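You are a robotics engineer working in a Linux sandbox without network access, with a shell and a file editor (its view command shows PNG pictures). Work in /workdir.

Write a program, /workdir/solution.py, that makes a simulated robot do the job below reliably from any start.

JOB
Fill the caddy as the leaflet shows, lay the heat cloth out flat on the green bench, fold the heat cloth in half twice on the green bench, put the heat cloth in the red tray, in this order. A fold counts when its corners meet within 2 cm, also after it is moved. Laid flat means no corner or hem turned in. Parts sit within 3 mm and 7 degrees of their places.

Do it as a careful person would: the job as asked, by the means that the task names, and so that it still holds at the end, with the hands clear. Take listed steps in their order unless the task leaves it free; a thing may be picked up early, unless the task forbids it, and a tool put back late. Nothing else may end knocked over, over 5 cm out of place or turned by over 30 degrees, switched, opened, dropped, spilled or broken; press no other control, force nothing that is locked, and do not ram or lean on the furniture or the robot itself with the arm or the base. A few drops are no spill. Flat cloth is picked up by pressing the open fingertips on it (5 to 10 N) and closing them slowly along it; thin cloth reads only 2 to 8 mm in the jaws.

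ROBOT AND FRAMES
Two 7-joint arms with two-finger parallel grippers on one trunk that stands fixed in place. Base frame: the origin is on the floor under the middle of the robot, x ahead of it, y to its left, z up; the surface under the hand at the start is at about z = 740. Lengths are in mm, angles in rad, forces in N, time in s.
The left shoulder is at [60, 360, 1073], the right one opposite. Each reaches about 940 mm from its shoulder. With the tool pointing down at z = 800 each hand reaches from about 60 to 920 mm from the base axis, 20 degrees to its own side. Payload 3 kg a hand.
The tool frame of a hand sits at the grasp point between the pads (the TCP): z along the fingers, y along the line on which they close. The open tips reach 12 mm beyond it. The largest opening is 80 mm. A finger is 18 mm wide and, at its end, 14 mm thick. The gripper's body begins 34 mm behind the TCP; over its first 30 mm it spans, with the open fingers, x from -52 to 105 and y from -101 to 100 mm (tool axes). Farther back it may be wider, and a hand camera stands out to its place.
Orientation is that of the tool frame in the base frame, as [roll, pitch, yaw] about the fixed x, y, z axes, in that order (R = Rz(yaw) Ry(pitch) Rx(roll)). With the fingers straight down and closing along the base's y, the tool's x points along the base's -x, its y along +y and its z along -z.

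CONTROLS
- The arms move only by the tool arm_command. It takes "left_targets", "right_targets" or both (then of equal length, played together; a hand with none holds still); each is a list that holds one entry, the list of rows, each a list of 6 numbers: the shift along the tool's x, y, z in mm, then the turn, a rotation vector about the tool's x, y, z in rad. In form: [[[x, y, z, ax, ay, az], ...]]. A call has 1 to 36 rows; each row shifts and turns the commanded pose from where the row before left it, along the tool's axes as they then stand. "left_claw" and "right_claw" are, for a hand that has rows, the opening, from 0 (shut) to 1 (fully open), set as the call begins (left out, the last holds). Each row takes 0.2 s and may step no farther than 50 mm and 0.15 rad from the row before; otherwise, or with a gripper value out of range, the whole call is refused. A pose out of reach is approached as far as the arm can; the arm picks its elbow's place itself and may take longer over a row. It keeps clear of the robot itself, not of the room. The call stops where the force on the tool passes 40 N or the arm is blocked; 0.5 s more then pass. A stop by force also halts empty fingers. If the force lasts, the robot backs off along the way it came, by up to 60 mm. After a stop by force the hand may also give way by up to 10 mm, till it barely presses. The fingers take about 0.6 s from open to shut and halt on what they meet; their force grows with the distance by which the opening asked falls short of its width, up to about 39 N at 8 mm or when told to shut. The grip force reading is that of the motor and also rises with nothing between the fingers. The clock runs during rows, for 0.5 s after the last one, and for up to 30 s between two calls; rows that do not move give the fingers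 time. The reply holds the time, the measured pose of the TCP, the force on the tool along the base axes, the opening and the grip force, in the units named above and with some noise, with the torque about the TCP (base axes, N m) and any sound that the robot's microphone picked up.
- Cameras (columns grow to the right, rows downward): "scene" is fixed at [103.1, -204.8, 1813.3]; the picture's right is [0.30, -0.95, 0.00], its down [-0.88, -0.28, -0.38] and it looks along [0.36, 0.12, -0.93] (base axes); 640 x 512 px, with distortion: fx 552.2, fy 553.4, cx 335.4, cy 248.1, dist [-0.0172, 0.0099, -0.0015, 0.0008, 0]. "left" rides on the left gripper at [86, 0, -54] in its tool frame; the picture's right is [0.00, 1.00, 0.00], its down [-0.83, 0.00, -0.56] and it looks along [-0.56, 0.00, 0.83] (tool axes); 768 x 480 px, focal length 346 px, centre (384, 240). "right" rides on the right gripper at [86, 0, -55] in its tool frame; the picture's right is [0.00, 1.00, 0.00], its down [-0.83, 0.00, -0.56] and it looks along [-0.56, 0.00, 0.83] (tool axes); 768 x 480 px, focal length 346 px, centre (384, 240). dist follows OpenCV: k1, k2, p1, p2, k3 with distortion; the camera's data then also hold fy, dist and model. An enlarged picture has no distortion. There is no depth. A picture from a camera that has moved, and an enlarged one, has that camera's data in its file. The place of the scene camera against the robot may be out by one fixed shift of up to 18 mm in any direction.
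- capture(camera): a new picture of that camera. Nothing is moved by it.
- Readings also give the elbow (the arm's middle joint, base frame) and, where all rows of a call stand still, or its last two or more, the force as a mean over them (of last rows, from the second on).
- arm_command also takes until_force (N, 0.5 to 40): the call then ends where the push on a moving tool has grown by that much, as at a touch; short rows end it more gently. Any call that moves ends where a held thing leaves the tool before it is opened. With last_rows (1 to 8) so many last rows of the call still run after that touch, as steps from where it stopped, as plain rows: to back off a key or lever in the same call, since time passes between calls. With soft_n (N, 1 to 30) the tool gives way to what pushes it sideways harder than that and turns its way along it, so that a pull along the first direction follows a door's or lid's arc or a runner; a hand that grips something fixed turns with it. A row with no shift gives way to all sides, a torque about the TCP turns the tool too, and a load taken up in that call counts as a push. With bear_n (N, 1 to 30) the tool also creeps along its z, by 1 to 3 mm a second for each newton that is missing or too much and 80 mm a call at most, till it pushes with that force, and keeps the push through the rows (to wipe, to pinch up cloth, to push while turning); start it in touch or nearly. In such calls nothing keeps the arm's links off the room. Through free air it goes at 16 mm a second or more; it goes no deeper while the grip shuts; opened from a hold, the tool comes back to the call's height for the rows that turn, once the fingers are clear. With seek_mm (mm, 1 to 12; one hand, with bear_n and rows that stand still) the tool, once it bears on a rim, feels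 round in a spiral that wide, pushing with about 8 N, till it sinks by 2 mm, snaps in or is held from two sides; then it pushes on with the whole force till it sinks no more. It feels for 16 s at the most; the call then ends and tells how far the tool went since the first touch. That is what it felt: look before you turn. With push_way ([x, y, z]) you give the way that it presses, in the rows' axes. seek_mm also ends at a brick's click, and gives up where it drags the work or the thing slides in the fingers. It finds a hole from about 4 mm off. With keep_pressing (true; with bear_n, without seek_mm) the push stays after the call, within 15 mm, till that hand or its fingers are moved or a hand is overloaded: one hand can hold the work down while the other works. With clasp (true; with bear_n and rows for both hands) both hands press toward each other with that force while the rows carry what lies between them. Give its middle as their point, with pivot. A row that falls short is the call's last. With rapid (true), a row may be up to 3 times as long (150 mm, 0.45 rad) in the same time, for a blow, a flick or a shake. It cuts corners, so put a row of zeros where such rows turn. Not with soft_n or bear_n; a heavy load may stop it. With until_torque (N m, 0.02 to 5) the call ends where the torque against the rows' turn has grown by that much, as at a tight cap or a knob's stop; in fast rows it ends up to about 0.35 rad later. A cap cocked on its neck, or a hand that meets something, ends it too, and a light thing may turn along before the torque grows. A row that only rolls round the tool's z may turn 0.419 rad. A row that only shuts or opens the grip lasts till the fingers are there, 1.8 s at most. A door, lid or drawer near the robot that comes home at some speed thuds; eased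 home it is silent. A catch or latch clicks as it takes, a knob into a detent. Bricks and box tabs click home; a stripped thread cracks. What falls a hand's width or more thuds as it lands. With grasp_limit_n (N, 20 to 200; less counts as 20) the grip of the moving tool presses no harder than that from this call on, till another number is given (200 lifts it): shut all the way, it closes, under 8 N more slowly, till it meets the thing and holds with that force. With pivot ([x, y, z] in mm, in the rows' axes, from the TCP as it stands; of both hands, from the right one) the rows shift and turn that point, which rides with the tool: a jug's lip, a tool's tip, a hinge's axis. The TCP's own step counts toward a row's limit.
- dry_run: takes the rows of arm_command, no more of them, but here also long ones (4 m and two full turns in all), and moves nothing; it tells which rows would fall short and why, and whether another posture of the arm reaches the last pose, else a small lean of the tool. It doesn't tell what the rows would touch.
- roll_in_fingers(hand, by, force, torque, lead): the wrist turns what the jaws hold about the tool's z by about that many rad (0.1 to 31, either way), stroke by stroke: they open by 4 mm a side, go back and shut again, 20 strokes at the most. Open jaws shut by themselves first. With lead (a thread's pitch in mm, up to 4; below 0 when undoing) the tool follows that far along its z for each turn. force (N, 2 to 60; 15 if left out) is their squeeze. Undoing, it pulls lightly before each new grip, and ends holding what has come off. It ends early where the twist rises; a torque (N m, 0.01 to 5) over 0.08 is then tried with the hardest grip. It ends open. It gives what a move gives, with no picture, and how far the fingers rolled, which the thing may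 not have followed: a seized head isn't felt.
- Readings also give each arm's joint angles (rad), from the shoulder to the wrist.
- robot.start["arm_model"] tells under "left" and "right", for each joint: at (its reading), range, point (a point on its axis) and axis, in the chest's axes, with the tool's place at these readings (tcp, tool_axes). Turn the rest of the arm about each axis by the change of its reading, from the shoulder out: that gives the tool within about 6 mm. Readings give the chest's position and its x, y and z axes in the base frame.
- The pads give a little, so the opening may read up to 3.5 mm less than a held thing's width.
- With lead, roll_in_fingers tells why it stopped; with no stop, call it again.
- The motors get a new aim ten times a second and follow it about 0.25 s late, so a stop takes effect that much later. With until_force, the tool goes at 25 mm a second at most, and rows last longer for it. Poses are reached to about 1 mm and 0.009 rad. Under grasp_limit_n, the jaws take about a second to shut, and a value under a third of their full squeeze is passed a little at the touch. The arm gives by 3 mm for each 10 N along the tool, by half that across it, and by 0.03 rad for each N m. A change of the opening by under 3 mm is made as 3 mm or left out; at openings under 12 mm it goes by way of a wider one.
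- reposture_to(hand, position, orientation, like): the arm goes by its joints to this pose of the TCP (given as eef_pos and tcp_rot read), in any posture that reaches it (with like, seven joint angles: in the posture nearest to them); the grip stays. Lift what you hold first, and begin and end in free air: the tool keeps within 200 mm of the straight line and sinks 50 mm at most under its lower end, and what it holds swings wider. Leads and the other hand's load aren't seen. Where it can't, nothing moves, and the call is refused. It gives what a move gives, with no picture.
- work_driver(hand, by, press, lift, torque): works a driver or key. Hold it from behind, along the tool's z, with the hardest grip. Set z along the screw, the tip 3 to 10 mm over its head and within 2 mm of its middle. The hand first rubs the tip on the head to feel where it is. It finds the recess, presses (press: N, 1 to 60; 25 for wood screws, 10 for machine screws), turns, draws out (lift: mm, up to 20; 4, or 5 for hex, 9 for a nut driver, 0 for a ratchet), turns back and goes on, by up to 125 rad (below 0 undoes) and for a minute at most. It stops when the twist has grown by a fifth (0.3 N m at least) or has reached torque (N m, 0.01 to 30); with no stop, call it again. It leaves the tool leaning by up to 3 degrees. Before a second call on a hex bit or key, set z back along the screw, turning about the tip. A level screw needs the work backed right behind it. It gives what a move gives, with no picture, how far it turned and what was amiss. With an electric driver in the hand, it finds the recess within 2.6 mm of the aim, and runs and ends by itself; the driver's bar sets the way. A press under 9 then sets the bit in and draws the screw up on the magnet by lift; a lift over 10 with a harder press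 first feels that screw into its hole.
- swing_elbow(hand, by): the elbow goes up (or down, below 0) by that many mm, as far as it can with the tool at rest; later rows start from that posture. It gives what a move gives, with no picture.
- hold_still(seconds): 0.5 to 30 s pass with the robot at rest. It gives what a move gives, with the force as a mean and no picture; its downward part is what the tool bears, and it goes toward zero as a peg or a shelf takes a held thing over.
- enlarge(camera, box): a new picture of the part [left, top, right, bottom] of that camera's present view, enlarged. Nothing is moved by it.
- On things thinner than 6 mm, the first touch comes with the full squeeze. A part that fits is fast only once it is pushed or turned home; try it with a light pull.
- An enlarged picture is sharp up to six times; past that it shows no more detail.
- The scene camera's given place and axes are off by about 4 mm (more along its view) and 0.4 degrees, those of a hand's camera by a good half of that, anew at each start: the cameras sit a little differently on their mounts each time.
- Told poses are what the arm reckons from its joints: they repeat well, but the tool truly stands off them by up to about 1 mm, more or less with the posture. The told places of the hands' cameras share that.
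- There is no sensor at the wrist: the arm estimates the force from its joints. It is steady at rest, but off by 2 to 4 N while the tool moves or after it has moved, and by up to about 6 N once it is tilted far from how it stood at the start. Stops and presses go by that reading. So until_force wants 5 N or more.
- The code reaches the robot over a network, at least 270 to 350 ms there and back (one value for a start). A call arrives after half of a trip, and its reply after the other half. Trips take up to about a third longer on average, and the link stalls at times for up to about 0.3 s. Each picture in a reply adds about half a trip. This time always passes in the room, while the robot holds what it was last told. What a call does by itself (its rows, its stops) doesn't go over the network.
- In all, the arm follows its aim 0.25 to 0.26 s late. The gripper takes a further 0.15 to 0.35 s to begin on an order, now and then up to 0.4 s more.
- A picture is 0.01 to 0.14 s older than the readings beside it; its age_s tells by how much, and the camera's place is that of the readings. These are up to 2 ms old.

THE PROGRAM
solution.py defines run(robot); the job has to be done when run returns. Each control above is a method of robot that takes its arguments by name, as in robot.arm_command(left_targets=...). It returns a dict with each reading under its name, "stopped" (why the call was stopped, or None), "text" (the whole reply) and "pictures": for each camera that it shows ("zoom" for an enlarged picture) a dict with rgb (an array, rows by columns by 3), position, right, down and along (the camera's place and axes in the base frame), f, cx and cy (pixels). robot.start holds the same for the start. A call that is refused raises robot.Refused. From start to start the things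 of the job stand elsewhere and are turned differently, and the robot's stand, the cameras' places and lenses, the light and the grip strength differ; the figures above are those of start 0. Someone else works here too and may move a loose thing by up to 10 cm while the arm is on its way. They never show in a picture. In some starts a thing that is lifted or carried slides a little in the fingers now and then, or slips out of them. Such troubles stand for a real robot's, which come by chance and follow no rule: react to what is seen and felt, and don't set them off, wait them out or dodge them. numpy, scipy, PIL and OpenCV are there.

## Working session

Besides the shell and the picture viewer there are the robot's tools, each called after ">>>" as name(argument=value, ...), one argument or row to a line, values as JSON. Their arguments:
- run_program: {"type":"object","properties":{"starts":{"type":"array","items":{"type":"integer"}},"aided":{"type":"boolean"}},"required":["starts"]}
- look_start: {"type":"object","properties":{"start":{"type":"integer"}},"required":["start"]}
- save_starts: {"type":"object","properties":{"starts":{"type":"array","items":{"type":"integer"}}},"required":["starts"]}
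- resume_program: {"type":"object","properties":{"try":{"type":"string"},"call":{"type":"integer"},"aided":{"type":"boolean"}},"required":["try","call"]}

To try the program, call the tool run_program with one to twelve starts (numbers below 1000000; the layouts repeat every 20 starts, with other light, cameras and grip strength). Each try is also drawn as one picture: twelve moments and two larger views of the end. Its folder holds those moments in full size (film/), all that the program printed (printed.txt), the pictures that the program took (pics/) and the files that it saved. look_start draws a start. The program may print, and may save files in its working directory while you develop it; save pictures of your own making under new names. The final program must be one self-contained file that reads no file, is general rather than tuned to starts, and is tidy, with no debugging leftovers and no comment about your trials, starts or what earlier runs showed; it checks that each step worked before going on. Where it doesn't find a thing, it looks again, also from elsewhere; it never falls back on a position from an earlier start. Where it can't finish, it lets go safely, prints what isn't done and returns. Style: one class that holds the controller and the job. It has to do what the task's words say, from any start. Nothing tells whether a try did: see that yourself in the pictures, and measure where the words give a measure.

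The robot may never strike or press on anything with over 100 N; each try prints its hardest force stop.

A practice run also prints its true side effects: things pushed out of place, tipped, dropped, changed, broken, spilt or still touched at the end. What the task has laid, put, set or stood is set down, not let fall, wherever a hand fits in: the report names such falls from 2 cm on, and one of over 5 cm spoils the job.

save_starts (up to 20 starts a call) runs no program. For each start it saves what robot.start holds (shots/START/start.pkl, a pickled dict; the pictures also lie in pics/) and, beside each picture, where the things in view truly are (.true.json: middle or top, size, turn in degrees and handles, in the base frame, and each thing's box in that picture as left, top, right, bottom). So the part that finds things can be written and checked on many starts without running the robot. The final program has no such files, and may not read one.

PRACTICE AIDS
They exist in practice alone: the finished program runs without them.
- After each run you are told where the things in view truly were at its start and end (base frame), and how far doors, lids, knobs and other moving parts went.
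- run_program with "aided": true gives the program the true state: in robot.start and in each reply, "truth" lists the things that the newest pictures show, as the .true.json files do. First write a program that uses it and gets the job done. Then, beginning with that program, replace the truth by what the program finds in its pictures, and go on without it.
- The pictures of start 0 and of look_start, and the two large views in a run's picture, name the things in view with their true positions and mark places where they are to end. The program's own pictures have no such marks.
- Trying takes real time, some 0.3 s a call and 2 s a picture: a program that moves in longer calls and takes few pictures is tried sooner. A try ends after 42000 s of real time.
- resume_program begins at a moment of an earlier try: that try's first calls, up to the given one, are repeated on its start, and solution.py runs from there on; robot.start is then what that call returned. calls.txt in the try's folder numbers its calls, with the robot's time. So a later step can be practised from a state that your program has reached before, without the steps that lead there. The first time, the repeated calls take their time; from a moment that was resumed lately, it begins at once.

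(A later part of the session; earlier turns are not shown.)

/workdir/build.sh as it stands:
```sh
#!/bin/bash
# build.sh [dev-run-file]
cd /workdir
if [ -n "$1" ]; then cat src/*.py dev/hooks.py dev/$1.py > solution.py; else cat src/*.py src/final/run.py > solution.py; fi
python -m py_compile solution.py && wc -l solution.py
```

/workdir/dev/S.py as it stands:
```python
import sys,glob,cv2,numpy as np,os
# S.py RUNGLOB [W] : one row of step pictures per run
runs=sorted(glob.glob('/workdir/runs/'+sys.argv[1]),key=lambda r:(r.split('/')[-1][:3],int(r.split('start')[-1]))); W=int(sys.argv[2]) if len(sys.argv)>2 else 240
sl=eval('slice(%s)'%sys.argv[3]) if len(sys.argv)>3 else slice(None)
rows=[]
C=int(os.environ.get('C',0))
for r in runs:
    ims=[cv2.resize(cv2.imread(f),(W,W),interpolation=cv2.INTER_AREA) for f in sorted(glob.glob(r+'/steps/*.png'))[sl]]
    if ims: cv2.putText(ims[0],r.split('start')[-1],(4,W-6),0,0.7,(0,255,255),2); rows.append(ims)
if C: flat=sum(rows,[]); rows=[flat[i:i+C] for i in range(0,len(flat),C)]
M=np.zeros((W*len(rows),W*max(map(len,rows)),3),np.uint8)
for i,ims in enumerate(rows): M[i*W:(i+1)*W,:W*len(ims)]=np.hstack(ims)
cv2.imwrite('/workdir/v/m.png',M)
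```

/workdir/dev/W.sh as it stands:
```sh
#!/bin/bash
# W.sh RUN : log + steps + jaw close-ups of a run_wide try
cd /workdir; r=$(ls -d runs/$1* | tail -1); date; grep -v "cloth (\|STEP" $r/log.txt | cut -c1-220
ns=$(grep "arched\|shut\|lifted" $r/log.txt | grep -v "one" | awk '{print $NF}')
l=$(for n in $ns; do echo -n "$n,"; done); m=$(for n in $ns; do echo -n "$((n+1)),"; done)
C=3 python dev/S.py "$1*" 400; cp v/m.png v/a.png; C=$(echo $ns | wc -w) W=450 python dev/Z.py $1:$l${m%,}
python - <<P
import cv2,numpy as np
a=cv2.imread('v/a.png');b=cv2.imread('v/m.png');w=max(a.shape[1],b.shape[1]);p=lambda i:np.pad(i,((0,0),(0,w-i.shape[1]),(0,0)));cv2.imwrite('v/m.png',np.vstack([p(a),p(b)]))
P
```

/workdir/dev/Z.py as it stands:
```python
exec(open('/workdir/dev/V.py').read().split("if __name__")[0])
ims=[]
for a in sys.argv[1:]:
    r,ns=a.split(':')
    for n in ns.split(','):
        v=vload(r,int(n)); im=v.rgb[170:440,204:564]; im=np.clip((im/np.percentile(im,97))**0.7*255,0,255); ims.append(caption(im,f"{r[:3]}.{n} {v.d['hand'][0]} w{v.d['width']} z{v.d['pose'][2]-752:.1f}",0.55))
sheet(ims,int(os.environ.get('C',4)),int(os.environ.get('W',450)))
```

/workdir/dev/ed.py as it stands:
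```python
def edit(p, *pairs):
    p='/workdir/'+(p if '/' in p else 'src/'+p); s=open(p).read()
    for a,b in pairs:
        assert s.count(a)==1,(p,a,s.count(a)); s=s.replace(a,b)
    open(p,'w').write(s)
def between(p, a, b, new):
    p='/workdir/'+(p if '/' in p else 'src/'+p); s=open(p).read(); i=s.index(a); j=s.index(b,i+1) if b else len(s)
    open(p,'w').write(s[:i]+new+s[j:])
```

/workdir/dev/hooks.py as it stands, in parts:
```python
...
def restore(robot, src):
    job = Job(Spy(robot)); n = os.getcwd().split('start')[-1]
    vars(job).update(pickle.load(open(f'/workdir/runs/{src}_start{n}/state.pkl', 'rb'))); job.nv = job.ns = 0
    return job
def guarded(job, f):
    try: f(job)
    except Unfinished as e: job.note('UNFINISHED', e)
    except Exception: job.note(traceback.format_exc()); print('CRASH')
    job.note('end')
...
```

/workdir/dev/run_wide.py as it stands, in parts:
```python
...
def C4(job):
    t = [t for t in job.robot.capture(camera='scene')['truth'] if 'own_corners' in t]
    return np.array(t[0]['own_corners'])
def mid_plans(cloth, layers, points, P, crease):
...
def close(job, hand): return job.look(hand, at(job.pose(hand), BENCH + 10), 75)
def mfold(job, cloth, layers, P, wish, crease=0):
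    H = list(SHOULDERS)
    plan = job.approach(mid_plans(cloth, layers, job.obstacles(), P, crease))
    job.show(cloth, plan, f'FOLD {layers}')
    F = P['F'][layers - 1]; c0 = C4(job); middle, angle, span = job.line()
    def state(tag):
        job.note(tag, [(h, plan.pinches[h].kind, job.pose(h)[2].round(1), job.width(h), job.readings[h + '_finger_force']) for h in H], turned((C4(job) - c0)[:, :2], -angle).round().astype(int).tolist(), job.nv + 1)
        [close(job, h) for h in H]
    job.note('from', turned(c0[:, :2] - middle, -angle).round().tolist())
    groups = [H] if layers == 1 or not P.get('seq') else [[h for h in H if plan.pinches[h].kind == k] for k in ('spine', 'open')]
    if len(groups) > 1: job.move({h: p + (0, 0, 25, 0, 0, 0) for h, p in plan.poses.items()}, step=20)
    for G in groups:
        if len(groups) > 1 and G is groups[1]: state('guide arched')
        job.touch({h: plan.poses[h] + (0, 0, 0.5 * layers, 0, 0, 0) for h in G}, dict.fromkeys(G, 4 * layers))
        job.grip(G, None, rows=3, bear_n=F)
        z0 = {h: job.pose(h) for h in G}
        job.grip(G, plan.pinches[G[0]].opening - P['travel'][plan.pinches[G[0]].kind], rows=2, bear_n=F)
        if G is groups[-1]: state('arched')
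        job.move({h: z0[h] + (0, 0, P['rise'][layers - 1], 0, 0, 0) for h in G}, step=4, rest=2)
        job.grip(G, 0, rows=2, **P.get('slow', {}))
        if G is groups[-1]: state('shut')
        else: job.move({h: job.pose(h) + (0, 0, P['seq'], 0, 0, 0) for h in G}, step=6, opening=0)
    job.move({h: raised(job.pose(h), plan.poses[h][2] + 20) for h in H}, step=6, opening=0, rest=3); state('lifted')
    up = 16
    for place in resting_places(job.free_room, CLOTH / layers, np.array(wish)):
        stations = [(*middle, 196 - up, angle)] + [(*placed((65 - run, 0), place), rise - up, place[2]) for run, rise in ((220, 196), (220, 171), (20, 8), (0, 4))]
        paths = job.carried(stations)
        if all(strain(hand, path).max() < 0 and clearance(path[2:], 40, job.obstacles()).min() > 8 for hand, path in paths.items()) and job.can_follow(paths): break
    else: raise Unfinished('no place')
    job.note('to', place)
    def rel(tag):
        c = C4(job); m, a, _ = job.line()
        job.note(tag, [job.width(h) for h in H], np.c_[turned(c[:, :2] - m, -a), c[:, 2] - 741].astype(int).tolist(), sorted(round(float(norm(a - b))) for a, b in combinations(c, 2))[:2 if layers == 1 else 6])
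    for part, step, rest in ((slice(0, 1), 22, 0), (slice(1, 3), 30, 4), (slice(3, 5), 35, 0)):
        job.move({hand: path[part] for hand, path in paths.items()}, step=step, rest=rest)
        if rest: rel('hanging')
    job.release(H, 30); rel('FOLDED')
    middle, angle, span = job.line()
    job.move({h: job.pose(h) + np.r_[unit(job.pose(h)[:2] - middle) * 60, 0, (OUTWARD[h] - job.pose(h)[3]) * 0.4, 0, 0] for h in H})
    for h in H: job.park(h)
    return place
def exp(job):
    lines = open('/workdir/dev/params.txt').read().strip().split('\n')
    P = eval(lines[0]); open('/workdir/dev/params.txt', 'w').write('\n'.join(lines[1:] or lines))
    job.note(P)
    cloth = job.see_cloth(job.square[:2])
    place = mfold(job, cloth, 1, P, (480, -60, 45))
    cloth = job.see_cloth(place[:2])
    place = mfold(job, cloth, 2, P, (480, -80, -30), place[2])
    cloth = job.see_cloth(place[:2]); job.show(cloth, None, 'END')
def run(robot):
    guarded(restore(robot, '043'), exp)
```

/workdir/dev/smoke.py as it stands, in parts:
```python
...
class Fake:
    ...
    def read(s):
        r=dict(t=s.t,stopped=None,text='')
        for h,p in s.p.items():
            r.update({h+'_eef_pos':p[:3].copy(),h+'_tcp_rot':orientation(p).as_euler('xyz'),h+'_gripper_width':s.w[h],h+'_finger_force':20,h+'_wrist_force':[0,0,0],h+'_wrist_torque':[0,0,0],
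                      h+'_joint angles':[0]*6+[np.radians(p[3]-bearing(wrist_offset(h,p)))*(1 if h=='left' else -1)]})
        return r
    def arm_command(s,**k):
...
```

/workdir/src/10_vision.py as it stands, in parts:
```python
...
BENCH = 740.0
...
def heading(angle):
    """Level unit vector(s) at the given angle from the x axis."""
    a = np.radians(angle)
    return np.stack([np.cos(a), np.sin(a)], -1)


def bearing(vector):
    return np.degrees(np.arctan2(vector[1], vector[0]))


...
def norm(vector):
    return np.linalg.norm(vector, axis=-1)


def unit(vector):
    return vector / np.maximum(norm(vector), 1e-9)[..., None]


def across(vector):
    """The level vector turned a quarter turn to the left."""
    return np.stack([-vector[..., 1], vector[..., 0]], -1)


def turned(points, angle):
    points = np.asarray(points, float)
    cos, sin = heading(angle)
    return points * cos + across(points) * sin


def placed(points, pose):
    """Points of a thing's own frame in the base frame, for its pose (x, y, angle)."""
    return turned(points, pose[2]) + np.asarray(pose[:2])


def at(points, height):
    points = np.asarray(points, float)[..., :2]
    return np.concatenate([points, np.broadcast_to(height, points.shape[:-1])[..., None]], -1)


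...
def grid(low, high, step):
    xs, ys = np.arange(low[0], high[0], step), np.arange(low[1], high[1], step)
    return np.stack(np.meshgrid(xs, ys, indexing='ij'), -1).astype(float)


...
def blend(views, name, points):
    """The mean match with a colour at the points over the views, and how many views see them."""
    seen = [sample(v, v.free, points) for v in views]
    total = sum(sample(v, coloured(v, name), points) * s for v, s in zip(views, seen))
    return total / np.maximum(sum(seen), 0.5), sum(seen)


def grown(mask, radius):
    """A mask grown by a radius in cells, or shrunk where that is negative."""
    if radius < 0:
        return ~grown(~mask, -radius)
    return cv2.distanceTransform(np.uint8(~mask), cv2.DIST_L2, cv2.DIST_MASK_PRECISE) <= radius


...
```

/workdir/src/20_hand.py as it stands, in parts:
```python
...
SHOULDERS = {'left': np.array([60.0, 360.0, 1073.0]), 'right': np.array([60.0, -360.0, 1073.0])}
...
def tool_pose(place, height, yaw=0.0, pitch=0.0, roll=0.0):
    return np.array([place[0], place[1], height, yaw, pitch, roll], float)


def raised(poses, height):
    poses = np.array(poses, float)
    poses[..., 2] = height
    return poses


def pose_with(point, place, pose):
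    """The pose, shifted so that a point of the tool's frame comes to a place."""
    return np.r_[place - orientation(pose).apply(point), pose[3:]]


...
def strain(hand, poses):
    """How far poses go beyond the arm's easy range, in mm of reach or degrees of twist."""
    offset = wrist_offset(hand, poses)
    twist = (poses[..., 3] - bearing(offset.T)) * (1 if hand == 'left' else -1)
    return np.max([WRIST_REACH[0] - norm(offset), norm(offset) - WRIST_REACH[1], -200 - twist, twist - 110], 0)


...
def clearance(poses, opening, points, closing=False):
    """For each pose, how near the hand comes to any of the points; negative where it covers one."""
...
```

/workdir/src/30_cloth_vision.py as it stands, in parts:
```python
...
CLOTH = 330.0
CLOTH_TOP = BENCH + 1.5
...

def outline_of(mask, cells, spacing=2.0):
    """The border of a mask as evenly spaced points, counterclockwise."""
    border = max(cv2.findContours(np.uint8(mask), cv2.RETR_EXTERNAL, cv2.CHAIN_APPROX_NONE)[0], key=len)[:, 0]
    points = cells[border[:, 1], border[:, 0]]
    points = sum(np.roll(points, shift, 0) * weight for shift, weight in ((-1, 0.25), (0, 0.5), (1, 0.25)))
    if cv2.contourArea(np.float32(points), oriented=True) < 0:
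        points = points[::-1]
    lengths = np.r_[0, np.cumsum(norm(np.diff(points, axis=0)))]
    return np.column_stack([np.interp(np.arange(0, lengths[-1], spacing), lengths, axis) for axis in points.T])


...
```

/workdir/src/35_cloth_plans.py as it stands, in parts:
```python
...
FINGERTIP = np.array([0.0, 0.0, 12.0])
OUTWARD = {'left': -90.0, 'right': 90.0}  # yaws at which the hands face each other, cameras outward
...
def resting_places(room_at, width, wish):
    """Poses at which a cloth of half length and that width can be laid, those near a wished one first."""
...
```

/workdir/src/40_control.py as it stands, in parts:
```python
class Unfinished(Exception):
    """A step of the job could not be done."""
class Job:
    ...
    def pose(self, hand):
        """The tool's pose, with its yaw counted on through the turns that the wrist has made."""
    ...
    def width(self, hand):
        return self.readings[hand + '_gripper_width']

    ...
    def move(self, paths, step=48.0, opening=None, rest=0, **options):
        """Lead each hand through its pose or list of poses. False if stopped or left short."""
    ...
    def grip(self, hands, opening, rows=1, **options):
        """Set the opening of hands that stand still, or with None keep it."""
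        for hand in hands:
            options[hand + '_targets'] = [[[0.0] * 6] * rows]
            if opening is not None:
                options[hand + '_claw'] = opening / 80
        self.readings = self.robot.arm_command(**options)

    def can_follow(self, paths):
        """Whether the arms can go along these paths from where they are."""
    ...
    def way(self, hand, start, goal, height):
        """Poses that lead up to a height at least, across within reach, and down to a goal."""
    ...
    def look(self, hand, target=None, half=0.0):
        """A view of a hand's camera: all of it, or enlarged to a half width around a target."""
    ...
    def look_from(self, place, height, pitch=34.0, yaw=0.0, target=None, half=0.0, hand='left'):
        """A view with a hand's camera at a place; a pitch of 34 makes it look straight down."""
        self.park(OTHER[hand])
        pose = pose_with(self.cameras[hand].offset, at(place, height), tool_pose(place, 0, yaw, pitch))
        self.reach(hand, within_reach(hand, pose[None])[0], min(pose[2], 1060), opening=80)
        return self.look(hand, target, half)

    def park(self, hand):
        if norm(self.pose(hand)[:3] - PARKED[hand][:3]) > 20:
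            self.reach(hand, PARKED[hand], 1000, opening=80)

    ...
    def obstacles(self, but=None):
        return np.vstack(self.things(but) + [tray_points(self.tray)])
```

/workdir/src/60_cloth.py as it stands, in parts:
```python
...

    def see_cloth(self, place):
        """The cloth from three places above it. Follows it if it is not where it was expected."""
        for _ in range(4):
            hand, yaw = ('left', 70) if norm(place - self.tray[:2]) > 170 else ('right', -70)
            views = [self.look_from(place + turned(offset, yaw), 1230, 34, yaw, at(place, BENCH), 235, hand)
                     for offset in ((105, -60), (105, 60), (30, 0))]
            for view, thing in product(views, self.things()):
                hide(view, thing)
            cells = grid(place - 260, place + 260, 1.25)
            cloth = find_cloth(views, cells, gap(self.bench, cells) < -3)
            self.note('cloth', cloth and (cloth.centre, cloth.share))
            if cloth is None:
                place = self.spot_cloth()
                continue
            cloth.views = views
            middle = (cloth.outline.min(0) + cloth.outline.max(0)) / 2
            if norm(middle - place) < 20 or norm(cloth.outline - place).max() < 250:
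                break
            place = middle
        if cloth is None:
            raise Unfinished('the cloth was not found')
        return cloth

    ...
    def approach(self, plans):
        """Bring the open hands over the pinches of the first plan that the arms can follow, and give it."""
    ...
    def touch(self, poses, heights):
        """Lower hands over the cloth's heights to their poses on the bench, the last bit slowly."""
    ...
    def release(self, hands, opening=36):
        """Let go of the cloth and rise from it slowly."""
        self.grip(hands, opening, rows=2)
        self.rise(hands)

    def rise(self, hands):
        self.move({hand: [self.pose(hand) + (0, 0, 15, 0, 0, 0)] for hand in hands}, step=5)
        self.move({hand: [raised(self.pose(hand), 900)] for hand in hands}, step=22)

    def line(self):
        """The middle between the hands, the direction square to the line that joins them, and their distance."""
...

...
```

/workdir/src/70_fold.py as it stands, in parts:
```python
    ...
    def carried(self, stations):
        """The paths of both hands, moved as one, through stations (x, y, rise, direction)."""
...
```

```bash
cd /workdir && python - <<'P'
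exec(open('dev/ed.py').read())
edit('30_cloth_vision.py', ('''def outline_of(''','''def mounting_shift(views, cells):
    """How far a camera is out sideways, from two views that it took at one place, half a turn apart."""
    points, step = at(cells, CLOTH_TOP), cells[1, 0, 0] - cells[0, 0, 0]
    first, second = (cv2.GaussianBlur(blend([view], 'cloth', points)[0], (0, 0), 2) for view in views)
    free = grown(blend(views, 'cloth', points)[1] > 1.99, -12)
    with suppress(cv2.error):
        warp = cv2.findTransformECC(first, second, np.eye(2, 3, dtype=np.float32), cv2.MOTION_TRANSLATION,
                                    (3, 50, 1e-5), np.uint8(free), 5)[1]
        return np.clip(warp[::-1, 2] * step @ views[0].axes[:2, :2] / 2, -9, 9)
    return np.zeros(2)


def outline_of('''))
edit('60_cloth.py', ('''    def see_cloth(''','''    def align_camera(self, hand, place):
        """Correct the place of a hand's camera, by looking down at the cloth both ways round."""
        yaw = bearing(place - SHOULDERS[hand][:2])
        views = [self.look_from(place, 1230, 34, yaw + turn, hand=hand) for turn in (90, -90)]
        shift = mounting_shift(views, grid(place - 260, place + 260, 1.5))
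        self.note('aligned', hand, shift)
        self.cameras[hand].error[:2] += shift

    def see_cloth('''))
s=open('dev/run_wide.py').read()
a=s.index("def mfold"); b=s.index("def run(robot)")
new='''def mfold(job, cloth, layers, P, wish, crease=0):
    H = list(SHOULDERS)
    plan = job.approach(mid_plans(cloth, layers, job.obstacles(), P, crease))
    job.show(cloth, plan, f'FOLD {layers}')
    c0 = C4(job); middle, angle, span = job.line(); K = {p.kind: h for h, p in plan.pinches.items()}
    def state(tag):
        job.note(tag, [(plan.pinches[h].kind, job.pose(h)[2].round(1), job.width(h), job.readings[h + '_finger_force']) for h in H], turned((C4(job) - c0)[:, :2], -angle).round().astype(int).tolist(), job.nv + 1)
        [close(job, h) for h in H] if layers == 2 else 0
    job.note('from', turned(c0[:, :2] - middle, -angle).round().tolist())
    def pinch(G, F, travel, rise):
        job.touch({h: plan.poses[h] + (0, 0, 0.5 * layers, 0, 0, 0) for h in G}, dict.fromkeys(G, 4 * layers))
        job.grip(G, None, rows=3, bear_n=F)
        z0 = {h: job.pose(h) for h in G}
        job.grip(G, plan.pinches[G[0]].opening - travel, rows=2, bear_n=F)
        job.move({h: z0[h] + (0, 0, rise, 0, 0, 0) for h in G}, step=4, rest=2)
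        job.grip(G, 0, rows=2)
    if layers == 1 or not P.get('seq'):
        pinch(H, 7, 23, 5); state('shut')
    else:
        S, O = K['spine'], K['open']
        job.move({S: plan.poses[S] + (0, 0, 25, 0, 0, 0), O: plan.poses[O] + (0, 0, 60, 0, 0, 0)}, step=20)
        pinch([S], 7, 23, 5)
        job.move({S: job.pose(S) + (0, 0, P['seq'], 0, 0, 0)}, step=6, opening=0, rest=2)
        state('guide arched')
        job.move({O: plan.poses[O] + (0, 0, P['z'], 0, 0, 0)}, step=6, rest=2); state('down arched')
        for w in P['ws']: job.grip([O], w, rows=2)
        state('shut')
    job.move({h: raised(job.pose(h), plan.poses[h][2] + 60) for h in H}, step=6, opening=0, rest=3); state('lifted')
    up = 55; end = P['end'][layers - 1]
    for place in resting_places(job.free_room, CLOTH / layers, np.array(wish)):
        stations = [(*middle, 196 - up, angle)] + [(*placed((65 - run, 0), place), rise - up, place[2]) for run, rise in ((220, 196), (220, 171), (10 + 1.23 * end, end + 4), (0, end))]
        paths = job.carried(stations)
        if all(strain(hand, path).max() < 0 and clearance(path[2:], 40, job.obstacles()).min() > 8 for hand, path in paths.items()) and job.can_follow(paths): break
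    else: raise Unfinished('no place')
    job.note('to', place)
    def rel(tag):
        c = C4(job); m, a, _ = job.line()
        job.note(tag, [job.width(h) for h in H], np.c_[turned(c[:, :2] - m, -a), c[:, 2] - 741].astype(int).tolist(), sorted(round(float(norm(a - b))) for a, b in combinations(c, 2))[:2 if layers == 1 else 6])
    for part, step, rest in ((slice(0, 1), 22, 0), (slice(1, 3), 30, 4), (slice(3, 5), 35, 0)):
        job.move({hand: path[part] for hand, path in paths.items()}, step=step, rest=rest)
        if rest: rel('hanging')
    rel('laid')
    job.release(H, 30); rel('FOLDED')
    middle, angle, span = job.line()
    job.move({h: job.pose(h) + np.r_[unit(job.pose(h)[:2] - middle) * 60, 0, (OUTWARD[h] - job.pose(h)[3]) * 0.4, 0, 0] for h in H})
    for h in H: job.park(h)
    return place
def exp(job):
    lines = open('/workdir/dev/params.txt').read().strip().split('\\n')
    P = eval(lines[0]); open('/workdir/dev/params.txt', 'w').write('\\n'.join(lines[1:] or lines))
    job.note(P)
    job.align_camera('left', job.square[:2])
    cloth = job.see_cloth(job.square[:2])
    place = mfold(job, cloth, 1, P, (480, -60, 45))
    cloth = job.see_cloth(place[:2])
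    place = mfold(job, cloth, 2, P, (480, -80, -30), place[2])
    cloth = job.see_cloth(place[:2]); job.show(cloth, None, 'END')
'''
open('dev/run_tent.py','w').write(s[:a]+new+s[b:])
open('dev/params.txt','w').write('''dict(one=(15,40,None), spine=(16,42,0), open=(24,60,0), lead=(0,0), seq=50, z=4.5, ws=(30,12,0), end=(22,22))
dict(one=(15,40,None), spine=(16,42,0), open=(24,60,0), lead=(0,0), seq=60, z=3, ws=(0,), end=(32,32))
''')
P
./build.sh run_tent
```

```text
2012 solution.py
```

>>> resume_program(
  try="043_start116",
  call=186,
  aided=true,
)

```text
start 116: the program ran to its end; ended at 587 s after 93 calls; force stops 0; side effects: kit tray was pushed out of place; picture: runs/061_start116/film.png
truly, at the start (base frame, mm): wooden caddy middle [519.0, 327.0, 757.0], turned -82.0 degrees; green stringer tube middle [617.0, 415.0, 797.0], turned -101.0 degrees; red stringer tube middle [622.0, 293.0, 797.0], turned -71.0 degrees; blue stringer tube middle [617.0, 201.0, 797.0], turned -62.0 degrees; black stringer tube middle [615.0, 124.0, 797.0], turned -69.0 degrees; short candle middle [412.0, 466.0, 779.0], turned -113.0 degrees; short candle middle [356.0, 261.0, 779.0], turned -127.0 degrees; candle block middle [559.0, 172.0, 765.0], turned -37.0 degrees; glue bottle middle [445.0, 543.0, 784.0], turned 109.0 degrees; heat cloth middle [537.0, -24.0, 759.0], its own corners [[526.0, 71.0, 747.0], [455.0, -52.0, 741.0], [499.0, -168.0, 741.0], [672.0, 14.0, 741.0]], 30% lying open; green bench top [670.0, -7.0, 740.0], turned 90.0 degrees; kit tray top [540.0, -385.0, 744.0], turned -90.0 degrees; leaflet middle [829.0, 302.0, 873.0], turned -99.0 degrees; red tray middle [540.0, -385.0, 755.0], turned -90.0 degrees
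truly, at the end (base frame, mm): wooden caddy middle [519.0, 328.0, 757.0], turned -83.0 degrees; green stringer tube middle [556.0, 269.0, 805.0], turned -104.0 degrees; red stringer tube middle [539.0, 394.0, 805.0], turned -71.0 degrees; blue stringer tube middle [550.0, 311.0, 805.0], turned -63.0 degrees; black stringer tube middle [545.0, 352.0, 805.0], turned -62.0 degrees; short candle middle [490.0, 343.0, 787.0], turned -150.0 degrees; short candle middle [484.0, 384.0, 787.0], turned -128.0 degrees; candle block middle [493.0, 306.0, 773.0], turned -82.0 degrees; glue bottle middle [500.0, 264.0, 792.0], turned 107.0 degrees; heat cloth middle [542.0, -91.0, 751.0], its own corners [[431.0, -130.0, 744.0], [524.0, -144.0, 741.0], [427.0, -113.0, 741.0], [438.0, -124.0, 743.0]], 26% lying open; green bench top [670.0, -7.0, 740.0], turned 90.0 degrees; kit tray top [541.0, -470.0, 744.0], turned -90.0 degrees; red tray middle [541.0, -470.0, 755.0], turned -90.0 degrees
```

```bash
cd /workdir && dev/W.sh 061
```

```text
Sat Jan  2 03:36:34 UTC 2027
[410] {'one': (15, 40, None), 'spine': (16, 42, 0), 'open': (24, 60, 0), 'lead': (0, 0), 'seq': 50, 'z': 4.5, 'ws': (30, 12, 0), 'end': (22, 22)}
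[420] aligned left [0.22 0.57]
[446] from [[-165.0, 173.0], [-163.0, -160.0], [164.0, -167.0], [166.0, 158.0]]
[460] shut [('one', (756.2), 2.5, 22.9), ('one', (756.4), 2.5, 22.6)] [[13, 0], [14, 0], [-15, -1], [-20, 8]] 6
[464] lifted [('one', (811.7), 2.5, 22.8), ('one', (812.2), 2.5, 23.8)] [[35, -1], [36, 2], [-37, 3], [-41, 9]] 6
[464] to [590. -70.  45.]
[471] hanging [2.5, 2.5] [[-5, 171, 21], [-15, -156, 23], [4, -167, 22], [3, 163, 25]] [13, 23]
[474] laid [2.5, 2.5] [[-145, 171, 0], [-139, -162, 0], [-131, -167, 0], [-131, 168, 1]] [10, 14]
[479] FOLDED [30.4, 30.4] [[-146, 170, 0], [-140, -162, 0], [-131, -168, 0], [-132, 167, 1]] [10, 14]
[513] from [[-171.0, -85.0], [162.0, -83.0], [167.0, -75.0], [-168.0, -71.0]]
[531] guide arched [('spine', (806.2), 2.3, 21.8), ('open', (812.7), 60.1, 0.0)] [[10, 37], [-10, 32], [-10, 27], [7, 29]] 9
[536] down arched [('spine', (806.2), 2.3, 21.5), ('open', (756.4), 60.1, 0.1)] [[11, 37], [-11, 33], [-10, 27], [7, 28]] 11
[545] shut [('spine', (806.2), 2.3, 21.2), ('open', (756.4), 4.6, 23.1)] [[37, 17], [-28, 23], [-16, 24], [33, 8]] 13
[550] lifted [('spine', (812.0), 2.3, 21.3), ('open', (812.1), 4.6, 23.1)] [[62, 0], [-50, 8], [-37, 8], [57, -8]] 15
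[550] to [530. -90. -30.]
[558] hanging [2.3, 4.6] [[-12, -85, 44], [5, -73, 54], [-3, -73, 23], [-7, -75, 43]] [11, 17, 20, 23, 25, 32]
[561] laid [2.3, 4.6] [[-129, -84, 3], [-42, -50, 0], [-141, -71, 0], [-127, -74, 2]] [10, 15, 18, 88, 93, 101]
[567] FOLDED [30.2, 29.6] [[-130, -84, 3], [-43, -49, 0], [-142, -71, 0], [-127, -75, 2]] [9, 16, 18, 88, 94, 102]
[587] end
```

View /workdir/v/m.png

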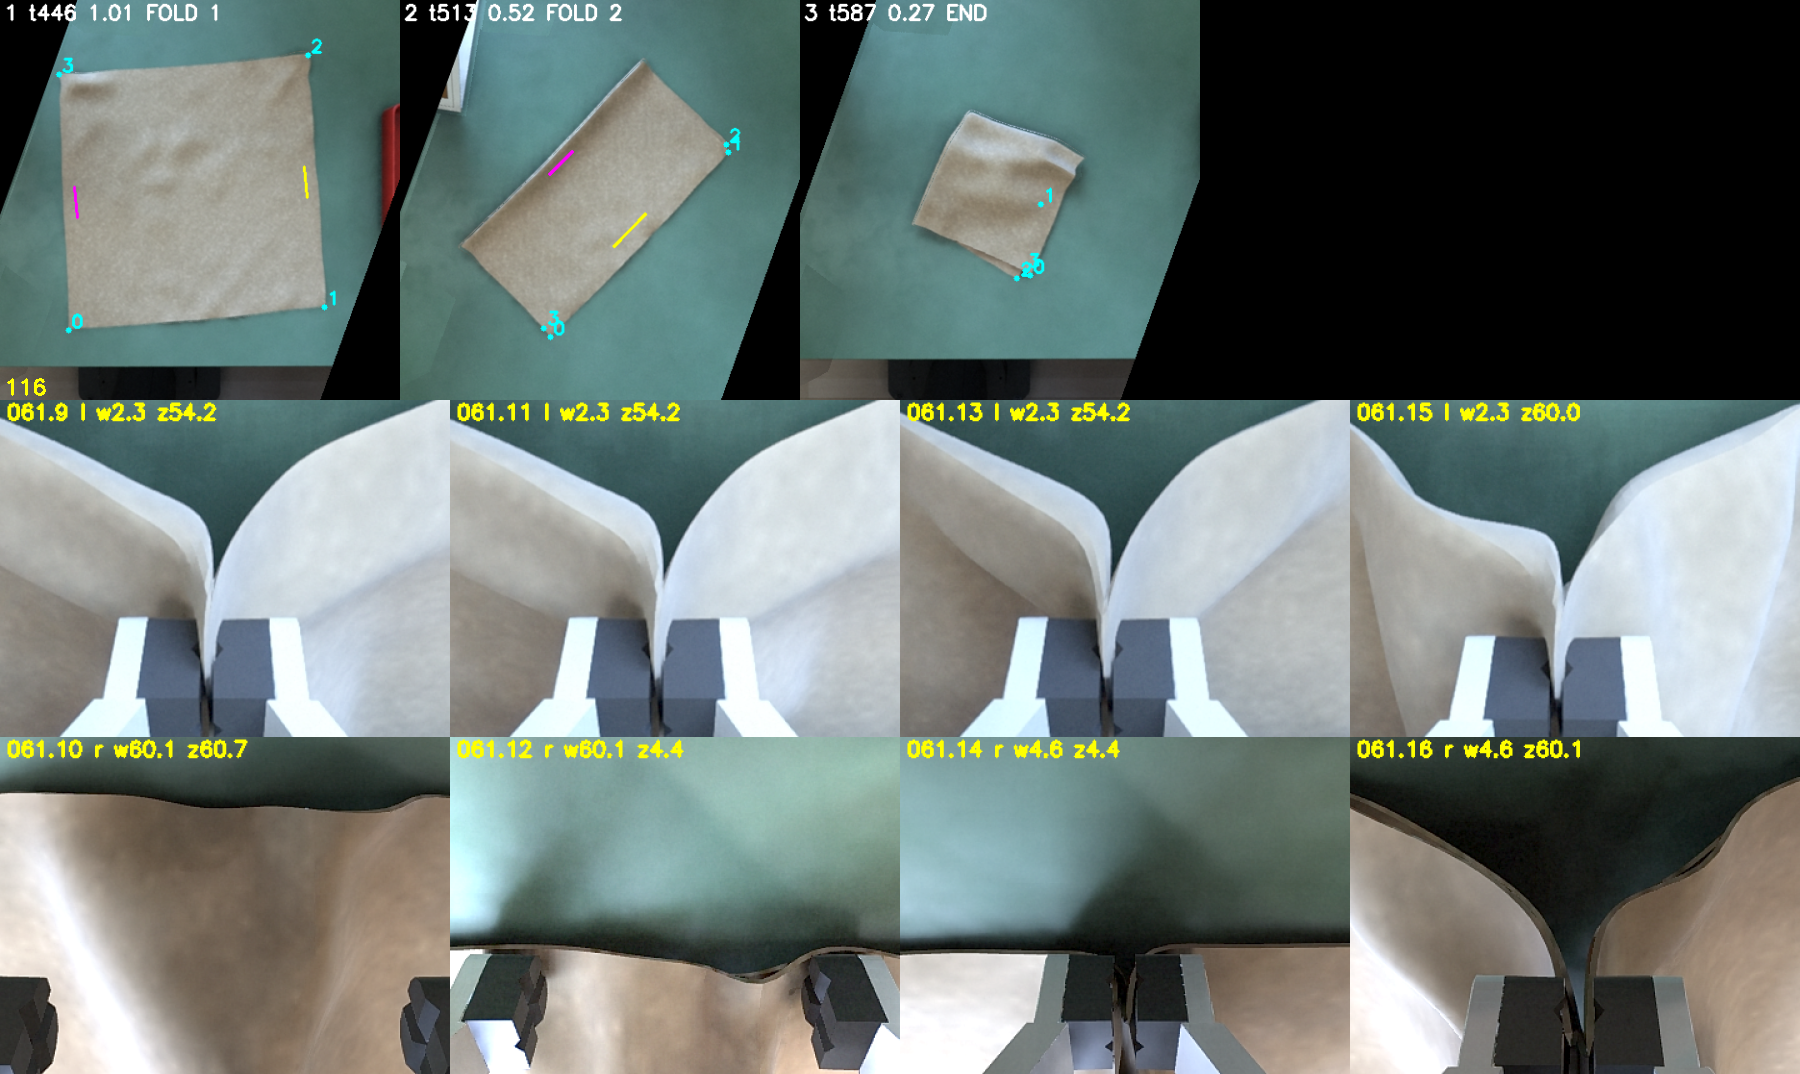

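```bash
cd /workdir && python - <<'P'
exec(open('dev/ed.py').read())
edit('dev/run_tent.py',
("pinch(H, 7, 23, 5); state('shut')", "F = P['F'][layers - 1]; pinch(H, F, 23, 3 + 0.3 * F); state('shut')"),
("job.move({h: raised(job.pose(h), plan.poses[h][2] + 60) for h in H}, step=6, opening=0, rest=3); state('lifted')\n    up = 55;", "job.move({h: raised(job.pose(h), plan.poses[h][2] + 20) for h in H}, step=6, opening=0, rest=3); state('lifted')\n    up = 20;"),
("    job.release(H, 30); rel('FOLDED')\n", """    job.note('at', [job.pose(h)[2].round(1) for h in H], 'shut', job.nv + 1); [close(job, h) for h in H]
    job.grip(H, 30, rows=2)
    if P.get('iron'):
        ahead = heading(place[2]); z = P['iron'][layers - 1]
        job.move({h: [raised(job.pose(h), plan.poses[h][2] + z) + np.r_[ahead * r, 0, 0, 0, 0] for r in (8, P['iron'][2])] for h in H}, step=4, rest=2); rel('ironed')
    job.move({h: job.pose(h) + (0, 0, 15, 0, 0, 0) for h in H}, step=5, rest=2)
    job.note('off shut', job.nv + 1); [close(job, h) for h in H]
    job.rise(H); rel('FOLDED')
"""))
edit('dev/W.sh', ('grep -v "one"', 'grep -v "\'one\'"'))
open('dev/params.txt','w').write('''dict(one=(15,40,None), spine=(16,42,0), open=(17,42,-8), lead=(0,0), F=(7,14), end=(7,9), iron=(4,7,34))
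''')
P
./build.sh run_tent; cat > dev/X.sh <<'E'
#!/bin/bash
# X.sh RUN : compact log + steps + all close-ups
cd /workdir; r=$(ls -d runs/$1* | tail -1); grep -v "cloth (\|STEP\|\] to \|end$\|aligned\|\] at \|\] off " $r/log.txt | cut -c1-200
ns=$(grep "arched\|shut\|lifted" $r/log.txt | grep -v "'one'" | awk '{print $NF}')
l=$(for n in $ns; do echo -n "$n,"; done); m=$(for n in $ns; do echo -n "$((n+1)),"; done)
C=4 python dev/S.py "$1*" 330; cp v/m.png v/a.png; C=$(echo $ns | wc -w) W=260 python dev/Z.py $1:$l${m%,}
python - <<P
import cv2,numpy as np
a=cv2.imread('v/a.png');b=cv2.imread('v/m.png');w=max(a.shape[1],b.shape[1]);p=lambda i:np.pad(i,((0,0),(0,w-i.shape[1]),(0,0)));cv2.imwrite('v/m.png',np.vstack([p(a),p(b)]))
P
E
chmod +x dev/X.sh
```

```text
2019 solution.py
```

>>> resume_program(
  try="043_start116",
  call=186,
  aided=true,
)

```text
start 116: the program ran to its end; ended at 583 s after 95 calls; force stops 0; side effects: kit tray was pushed out of place; picture: runs/062_start116/film.png
truly, at the start (base frame, mm): wooden caddy middle [519.0, 327.0, 757.0], turned -82.0 degrees; green stringer tube middle [617.0, 415.0, 797.0], turned -101.0 degrees; red stringer tube middle [622.0, 293.0, 797.0], turned -71.0 degrees; blue stringer tube middle [617.0, 201.0, 797.0], turned -62.0 degrees; black stringer tube middle [615.0, 124.0, 797.0], turned -69.0 degrees; short candle middle [412.0, 466.0, 779.0], turned -113.0 degrees; short candle middle [356.0, 261.0, 779.0], turned -127.0 degrees; candle block middle [559.0, 172.0, 765.0], turned -37.0 degrees; glue bottle middle [445.0, 543.0, 784.0], turned 109.0 degrees; heat cloth middle [537.0, -24.0, 759.0], its own corners [[526.0, 71.0, 747.0], [455.0, -52.0, 741.0], [499.0,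 -168.0, 741.0], [672.0, 14.0, 741.0]], 30% lying open; green bench top [670.0, -7.0, 740.0], turned 90.0 degrees; kit tray top [540.0, -385.0, 744.0], turned -90.0 degrees; leaflet middle [829.0, 302.0, 873.0], turned -99.0 degrees; red tray middle [540.0, -385.0, 755.0], turned -90.0 degrees
truly, at the end (base frame, mm): wooden caddy middle [519.0, 328.0, 757.0], turned -83.0 degrees; green stringer tube middle [556.0, 269.0, 805.0], turned -104.0 degrees; red stringer tube middle [539.0, 394.0, 805.0], turned -71.0 degrees; blue stringer tube middle [550.0, 311.0, 805.0], turned -63.0 degrees; black stringer tube middle [545.0, 352.0, 805.0], turned -62.0 degrees; short candle middle [490.0, 343.0, 787.0], turned -150.0 degrees; short candle middle [484.0, 384.0, 787.0], turned -128.0 degrees; candle block middle [493.0, 306.0, 773.0], turned -82.0 degrees; glue bottle middle [500.0, 264.0, 792.0], turned 107.0 degrees; heat cloth middle [540.0, -54.0, 750.0], its own corners [[427.0, -55.0, 741.0], [493.0, -31.0, 741.0], [458.0, -25.0, 741.0], [428.0, -45.0, 744.0]], 24% lying open; green bench top [670.0, -7.0, 740.0], turned 90.0 degrees; kit tray top [541.0, -470.0, 744.0], turned -90.0 degrees; red tray middle [541.0, -470.0, 755.0], turned -90.0 degrees
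```

```bash
cd /workdir && dev/X.sh 062
```

```text
[410] {'one': (15, 40, None), 'spine': (16, 42, 0), 'open': (17, 42, -8), 'lead': (0, 0), 'F': (7, 14), 'end': (7, 9), 'iron': (4, 7, 34)}
[446] from [[-166.0, 173.0], [-164.0, -161.0], [164.0, -167.0], [166.0, 158.0]]
[459] shut [('one', (756.3), 2.5, 22.3), ('one', (756.3), 2.5, 23.3)] [[13, 0], [15, -1], [-15, -2], [-20, 7]] 6
[462] lifted [('one', (771.6), 2.5, 23.0), ('one', (771.1), 2.5, 22.7)] [[15, 0], [16, -1], [-16, -3], [-21, 7]] 6
[469] hanging [2.5, 2.5] [[-2, 171, 17], [-14, -157, 16], [7, -166, 15], [1, 162, 20]] [10, 24]
[472] laid [2.5, 2.5] [[-151, 169, 0], [-149, -164, 2], [-145, -170, 3], [-142, 166, 0]] [7, 10]
[479] ironed [29.6, 29.6] [[-178, 171, 1], [-182, -163, 2], [-179, -169, 3], [-174, 167, 0]] [6, 7]
[486] FOLDED [29.6, 29.6] [[-178, 171, 1], [-183, -163, 2], [-180, -169, 3], [-173, 167, 0]] [6, 7]
[519] from [[-174.0, -78.0], [162.0, -83.0], [168.0, -79.0], [-169.0, -74.0]]
[529] grip ('stopped in row 2 (right hand): the held thing left the tool; the commanded pose is now the measured one', [('left', ([639.8, -25.6, 754.8]), ([0.1, 1.5, 0.9]), 19.1), ('right', ([ 544.1, 
[532] shut [('spine', (760.4), 4.2, 22.4), ('open', (761.6), 0.0, 16.7)] [[12, 5], [-4, 8], [-4, 8], [9, 6]] 13
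[536] lifted [('spine', (771.8), 4.2, 22.2), ('open', (773.0), 0.0, 16.8)] [[12, 5], [-4, 8], [-4, 8], [9, 6]] 15
[544] hanging [4.0, 0.0] [[-24, 10, 0], [15, 24, 0], [14, 32, 0], [-16, -3, 0]] [8, 16, 42, 42, 44, 47]
[548] laid [4.2, 0.0] [[-182, -24, 0], [-139, 27, 0], [-168, 17, 0], [-184, -16, 7]] [11, 31, 39, 45, 63, 67]
[554] ironed [30.2, 30.0] [[-205, -20, 0], [-159, 33, 0], [-193, 20, 0], [-210, -11, 3]] [10, 36, 36, 42, 68, 70]
[562] FOLDED [30.2, 30.0] [[-205, -21, 0], [-160, 32, 0], [-194, 20, 0], [-209, -11, 3]] [10, 36, 36, 43, 67, 70]
```

View /workdir/v/m.png

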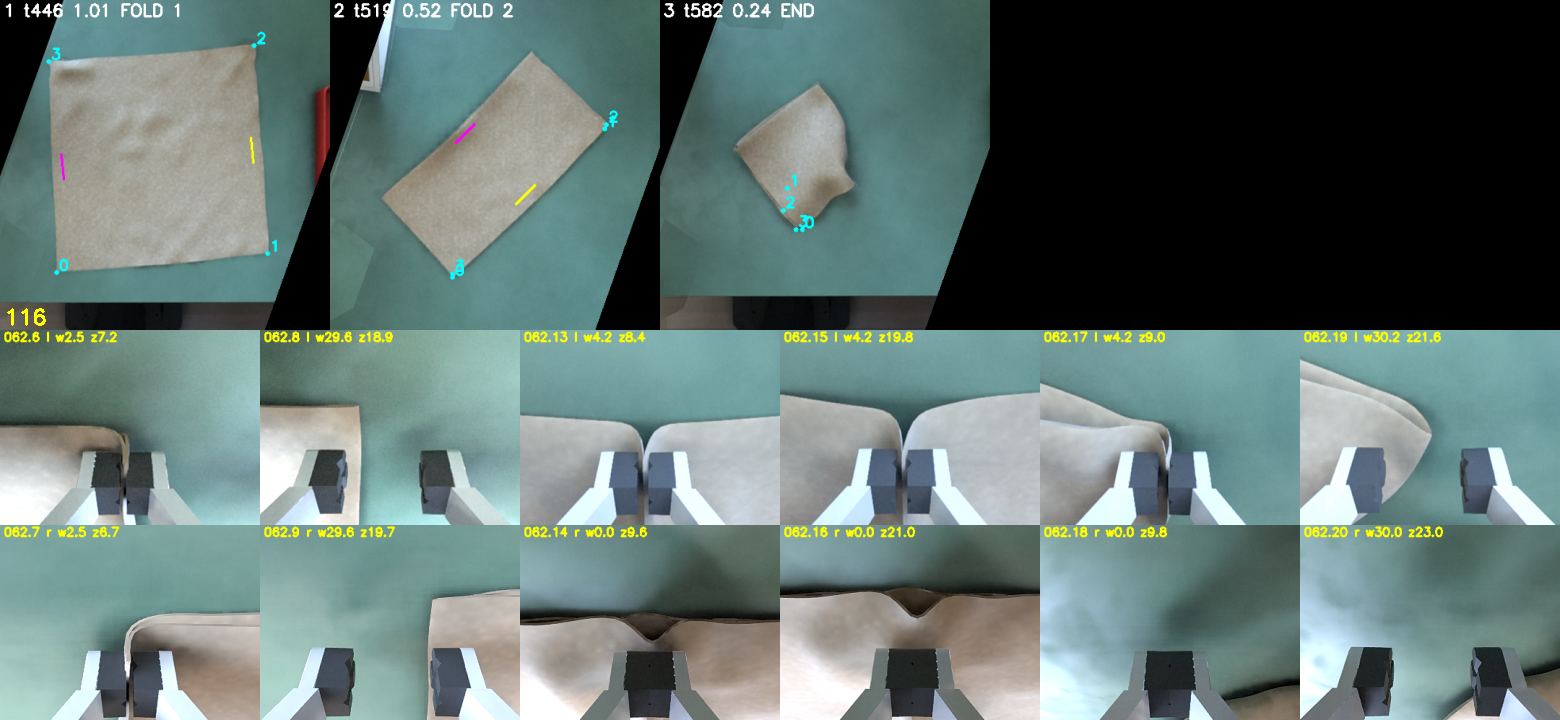

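```bash
cd /workdir; awk '{print NR": "$0}' runs/062_start116/calls.txt | sed -n '232,250p' | cut -c1-110; cat > dev/run_lab.py <<'E'
def C4(job):
    t = [t for t in job.robot.capture(camera='scene')['truth'] if 'own_corners' in t]
    return np.array(t[0]['own_corners'])[:, :2]
def close(job, hand): return job.look(hand, at(job.pose(hand), BENCH + 10), 75)
def exp(job):
    lines = open('/workdir/dev/params.txt').read().strip().split('\n')
    P0 = eval(lines[0]); open('/workdir/dev/params.txt', 'w').write('\n'.join(lines[1:] or lines))
    job.note(P0); H = list(SHOULDERS)
    for n, (k, extra) in enumerate(zip((0, -4, 4), P0['trials'])):
        P = dict(P0, **extra); c = C4(job)
        a, b = (c[0] + c[3]) / 2, (c[1] + c[2]) / 2; u = unit(b - a); v = across(u)
        mid = ((a + b) / 2 if k == 0 else a + u * 16.6 * (10 + k) if k < 0 else b - u * 16.6 * (10 - k)) + u * P['off']
        inner = max(c[3] @ v + c[2] @ v, c[0] @ v + c[1] @ v) / 2 - mid @ v
        places = dict(right=mid + v * (inner + P['inset']), left=mid + v * 146)
        poses = {h: pose_with(FINGERTIP, at(places[h], BENCH + 7 * abs(np.sin(np.radians(p))) + 1), tool_pose(places[h], 0, bearing(u) + y, p)) for h, y, p in (('left', -90, 0), ('right', 90, P['pitch']))}
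        w = dict(left=42, right=P['w'])
        job.move({h: job.way(h, job.pose(h), raised(poses[h], 800), 960 if n == 0 else 800) for h in H}, opening=w, rest=1)
        job.touch(poses, dict.fromkeys(H, 8))
        job.grip(H, None, rows=3, bear_n=P['F'])
        z0 = {h: job.pose(h) for h in H}; stops = []
        def state(tag):
            job.note(tag, n, [(job.pose(h)[2].round(1), job.width(h), job.readings[h + '_finger_force']) for h in H], ((C4(job) - c) @ u)[[0, 1, 3, 2]].round().astype(int).tolist(), stops, job.nv + 1)
            close(job, 'right')
        for stage in P['stages']:
            job.readings = job.robot.arm_command(bear_n=P['F'], **{h + '_targets': [[[0.0] * 6] * 2] for h in H}, **{h + '_claw': (w[h] - stage) / 80 for h in H})
            stops.append(bool(job.readings['stopped']))
        state('arched')
        job.move({h: z0[h] + (0, 0, P['rise'] + 0.3 * P['F'] * (not stops[-1]), 0, 0, 0) for h in H}, step=4, rest=2)
        job.grip(H, 0, rows=2); stops.append(bool(job.readings['stopped']))
        job.move({h: z0[h] + (0, 0, 14, 0, 0, 0) for h in H}, step=6, opening=0, rest=2); state('lifted')
        if n == len(P0['trials']) - 1: break
        job.move({h: z0[h] + (0, 0, 0.5, 0, 0, 0) for h in H}, step=4, rest=1)
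        job.grip(H, None, rows=3, bear_n=5); job.grip(H, 44, rows=3, bear_n=5)
        job.move({h: z0[h] + (0, 0, 30, 0, 0, 0) for h in H}, step=5)
        job.note('undone', ((C4(job) - c) @ u)[[0, 1, 3, 2]].round().astype(int).tolist())
def run(robot):
    guarded(restore(robot, '043'), exp)
E
cat > dev/L.sh <<'E'
#!/bin/bash
# L.sh RUN... : lab logs + close-ups, one row a run
cd /workdir; a=""; for r in "$@"; do d=$(ls -d runs/$r* | tail -1); grep -v "end$\|\] grip\|\] move" $d/log.txt | cut -d' ' -f2- | cut -c1-200 | tr -d "'"; a="$a $r:$(grep 'arched\|lifted' $d/log.txt | awk '{print $NF}' | paste -sd,)"; done
C=6 W=260 python dev/Z.py $a
E
chmod +x dev/L.sh; ./build.sh run_lab; cat > dev/params.txt <<'E'
dict(F=7, w=42, stages=(23,), rise=2, pitch=-8, inset=12, trials=[dict(off=0), dict(off=-3), dict(off=3)])
dict(F=12, w=44, stages=(14,28), rise=1.5, pitch=0, inset=12, trials=[dict(off=0), dict(off=-3), dict(off=3)])
dict(F=7, w=44, stages=(10,20,30), rise=1.5, pitch=0, inset=5, trials=[dict(off=0), dict(off=-3), dict(off=3)])
E
```

```text
232: 232 495.9 s arm_command
233: 233 501.2 s arm_command
234: 234 501.6 s enlarge
235: 235 503.9 s arm_command
236: 236 504.3 s enlarge
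237: 237 506.6 s arm_command
238: 238 506.9 s enlarge
239: 239 513.6 s arm_command
240: 240 514.0 s dry_run
241: 241 519.2 s arm_command
242: 242 519.6 s capture
243: 243 522.2 s arm_command
244: 244 525.0 s arm_command
245: 245 526.5 s arm_command
246: 246 528.6 s arm_command
247: 247 530.3 s arm_command
248: 248 532.0 s arm_command
249: 249 532.5 s capture
250: 250 533.0 s enlarge
1966 solution.py
```

>>> resume_program(
  try="062_start116",
  call=239,
  aided=true,
)

```text
start 116: the program ran to its end; ended at 600 s after 52 calls; force stops 0; side effects: kit tray was pushed out of place; heat cloth is still touched; picture: runs/063_start116/film.png
truly, at the start (base frame, mm): wooden caddy middle [519.0, 327.0, 757.0], turned -82.0 degrees; green stringer tube middle [617.0, 415.0, 797.0], turned -101.0 degrees; red stringer tube middle [622.0, 293.0, 797.0], turned -71.0 degrees; blue stringer tube middle [617.0, 201.0, 797.0], turned -62.0 degrees; black stringer tube middle [615.0, 124.0, 797.0], turned -69.0 degrees; short candle middle [412.0, 466.0, 779.0], turned -113.0 degrees; short candle middle [356.0, 261.0, 779.0], turned -127.0 degrees; candle block middle [559.0, 172.0, 765.0], turned -37.0 degrees; glue bottle middle [445.0, 543.0, 784.0], turned 109.0 degrees; heat cloth middle [537.0, -24.0, 759.0], its own corners [[526.0, 71.0, 747.0], [455.0, -52.0, 741.0], [499.0, -168.0, 741.0], [672.0, 14.0, 741.0]], 30% lying open; green bench top [670.0, -7.0, 740.0], turned 90.0 degrees; kit tray top [540.0, -385.0, 744.0], turned -90.0 degrees; leaflet middle [829.0, 302.0, 873.0], turned -99.0 degrees; red tray middle [540.0, -385.0, 755.0], turned -90.0 degrees
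truly, at the end (base frame, mm): wooden caddy middle [519.0, 328.0, 757.0], turned -83.0 degrees; green stringer tube middle [556.0, 269.0, 805.0], turned -104.0 degrees; red stringer tube middle [539.0, 394.0, 805.0], turned -71.0 degrees; blue stringer tube middle [550.0, 311.0, 805.0], turned -63.0 degrees; black stringer tube middle [545.0, 352.0, 805.0], turned -62.0 degrees; short candle middle [490.0, 343.0, 787.0], turned -150.0 degrees; short candle middle [484.0, 384.0, 787.0], turned -128.0 degrees; candle block middle [493.0, 306.0, 773.0], turned -82.0 degrees; glue bottle middle [500.0, 264.0, 792.0], turned 107.0 degrees; heat cloth middle [586.0, -65.0, 744.0], its own corners [[415.0, -15.0, 743.0], [634.0, -217.0, 741.0], [654.0, -224.0, 743.0], [416.0, -7.0, 743.0]], 48% lying open; green bench top [670.0, -7.0, 740.0], turned 90.0 degrees; red tray middle [541.0, -470.0, 755.0], turned -90.0 degrees; leaflet middle [829.0, 302.0, 873.0], turned -99.0 degrees
```

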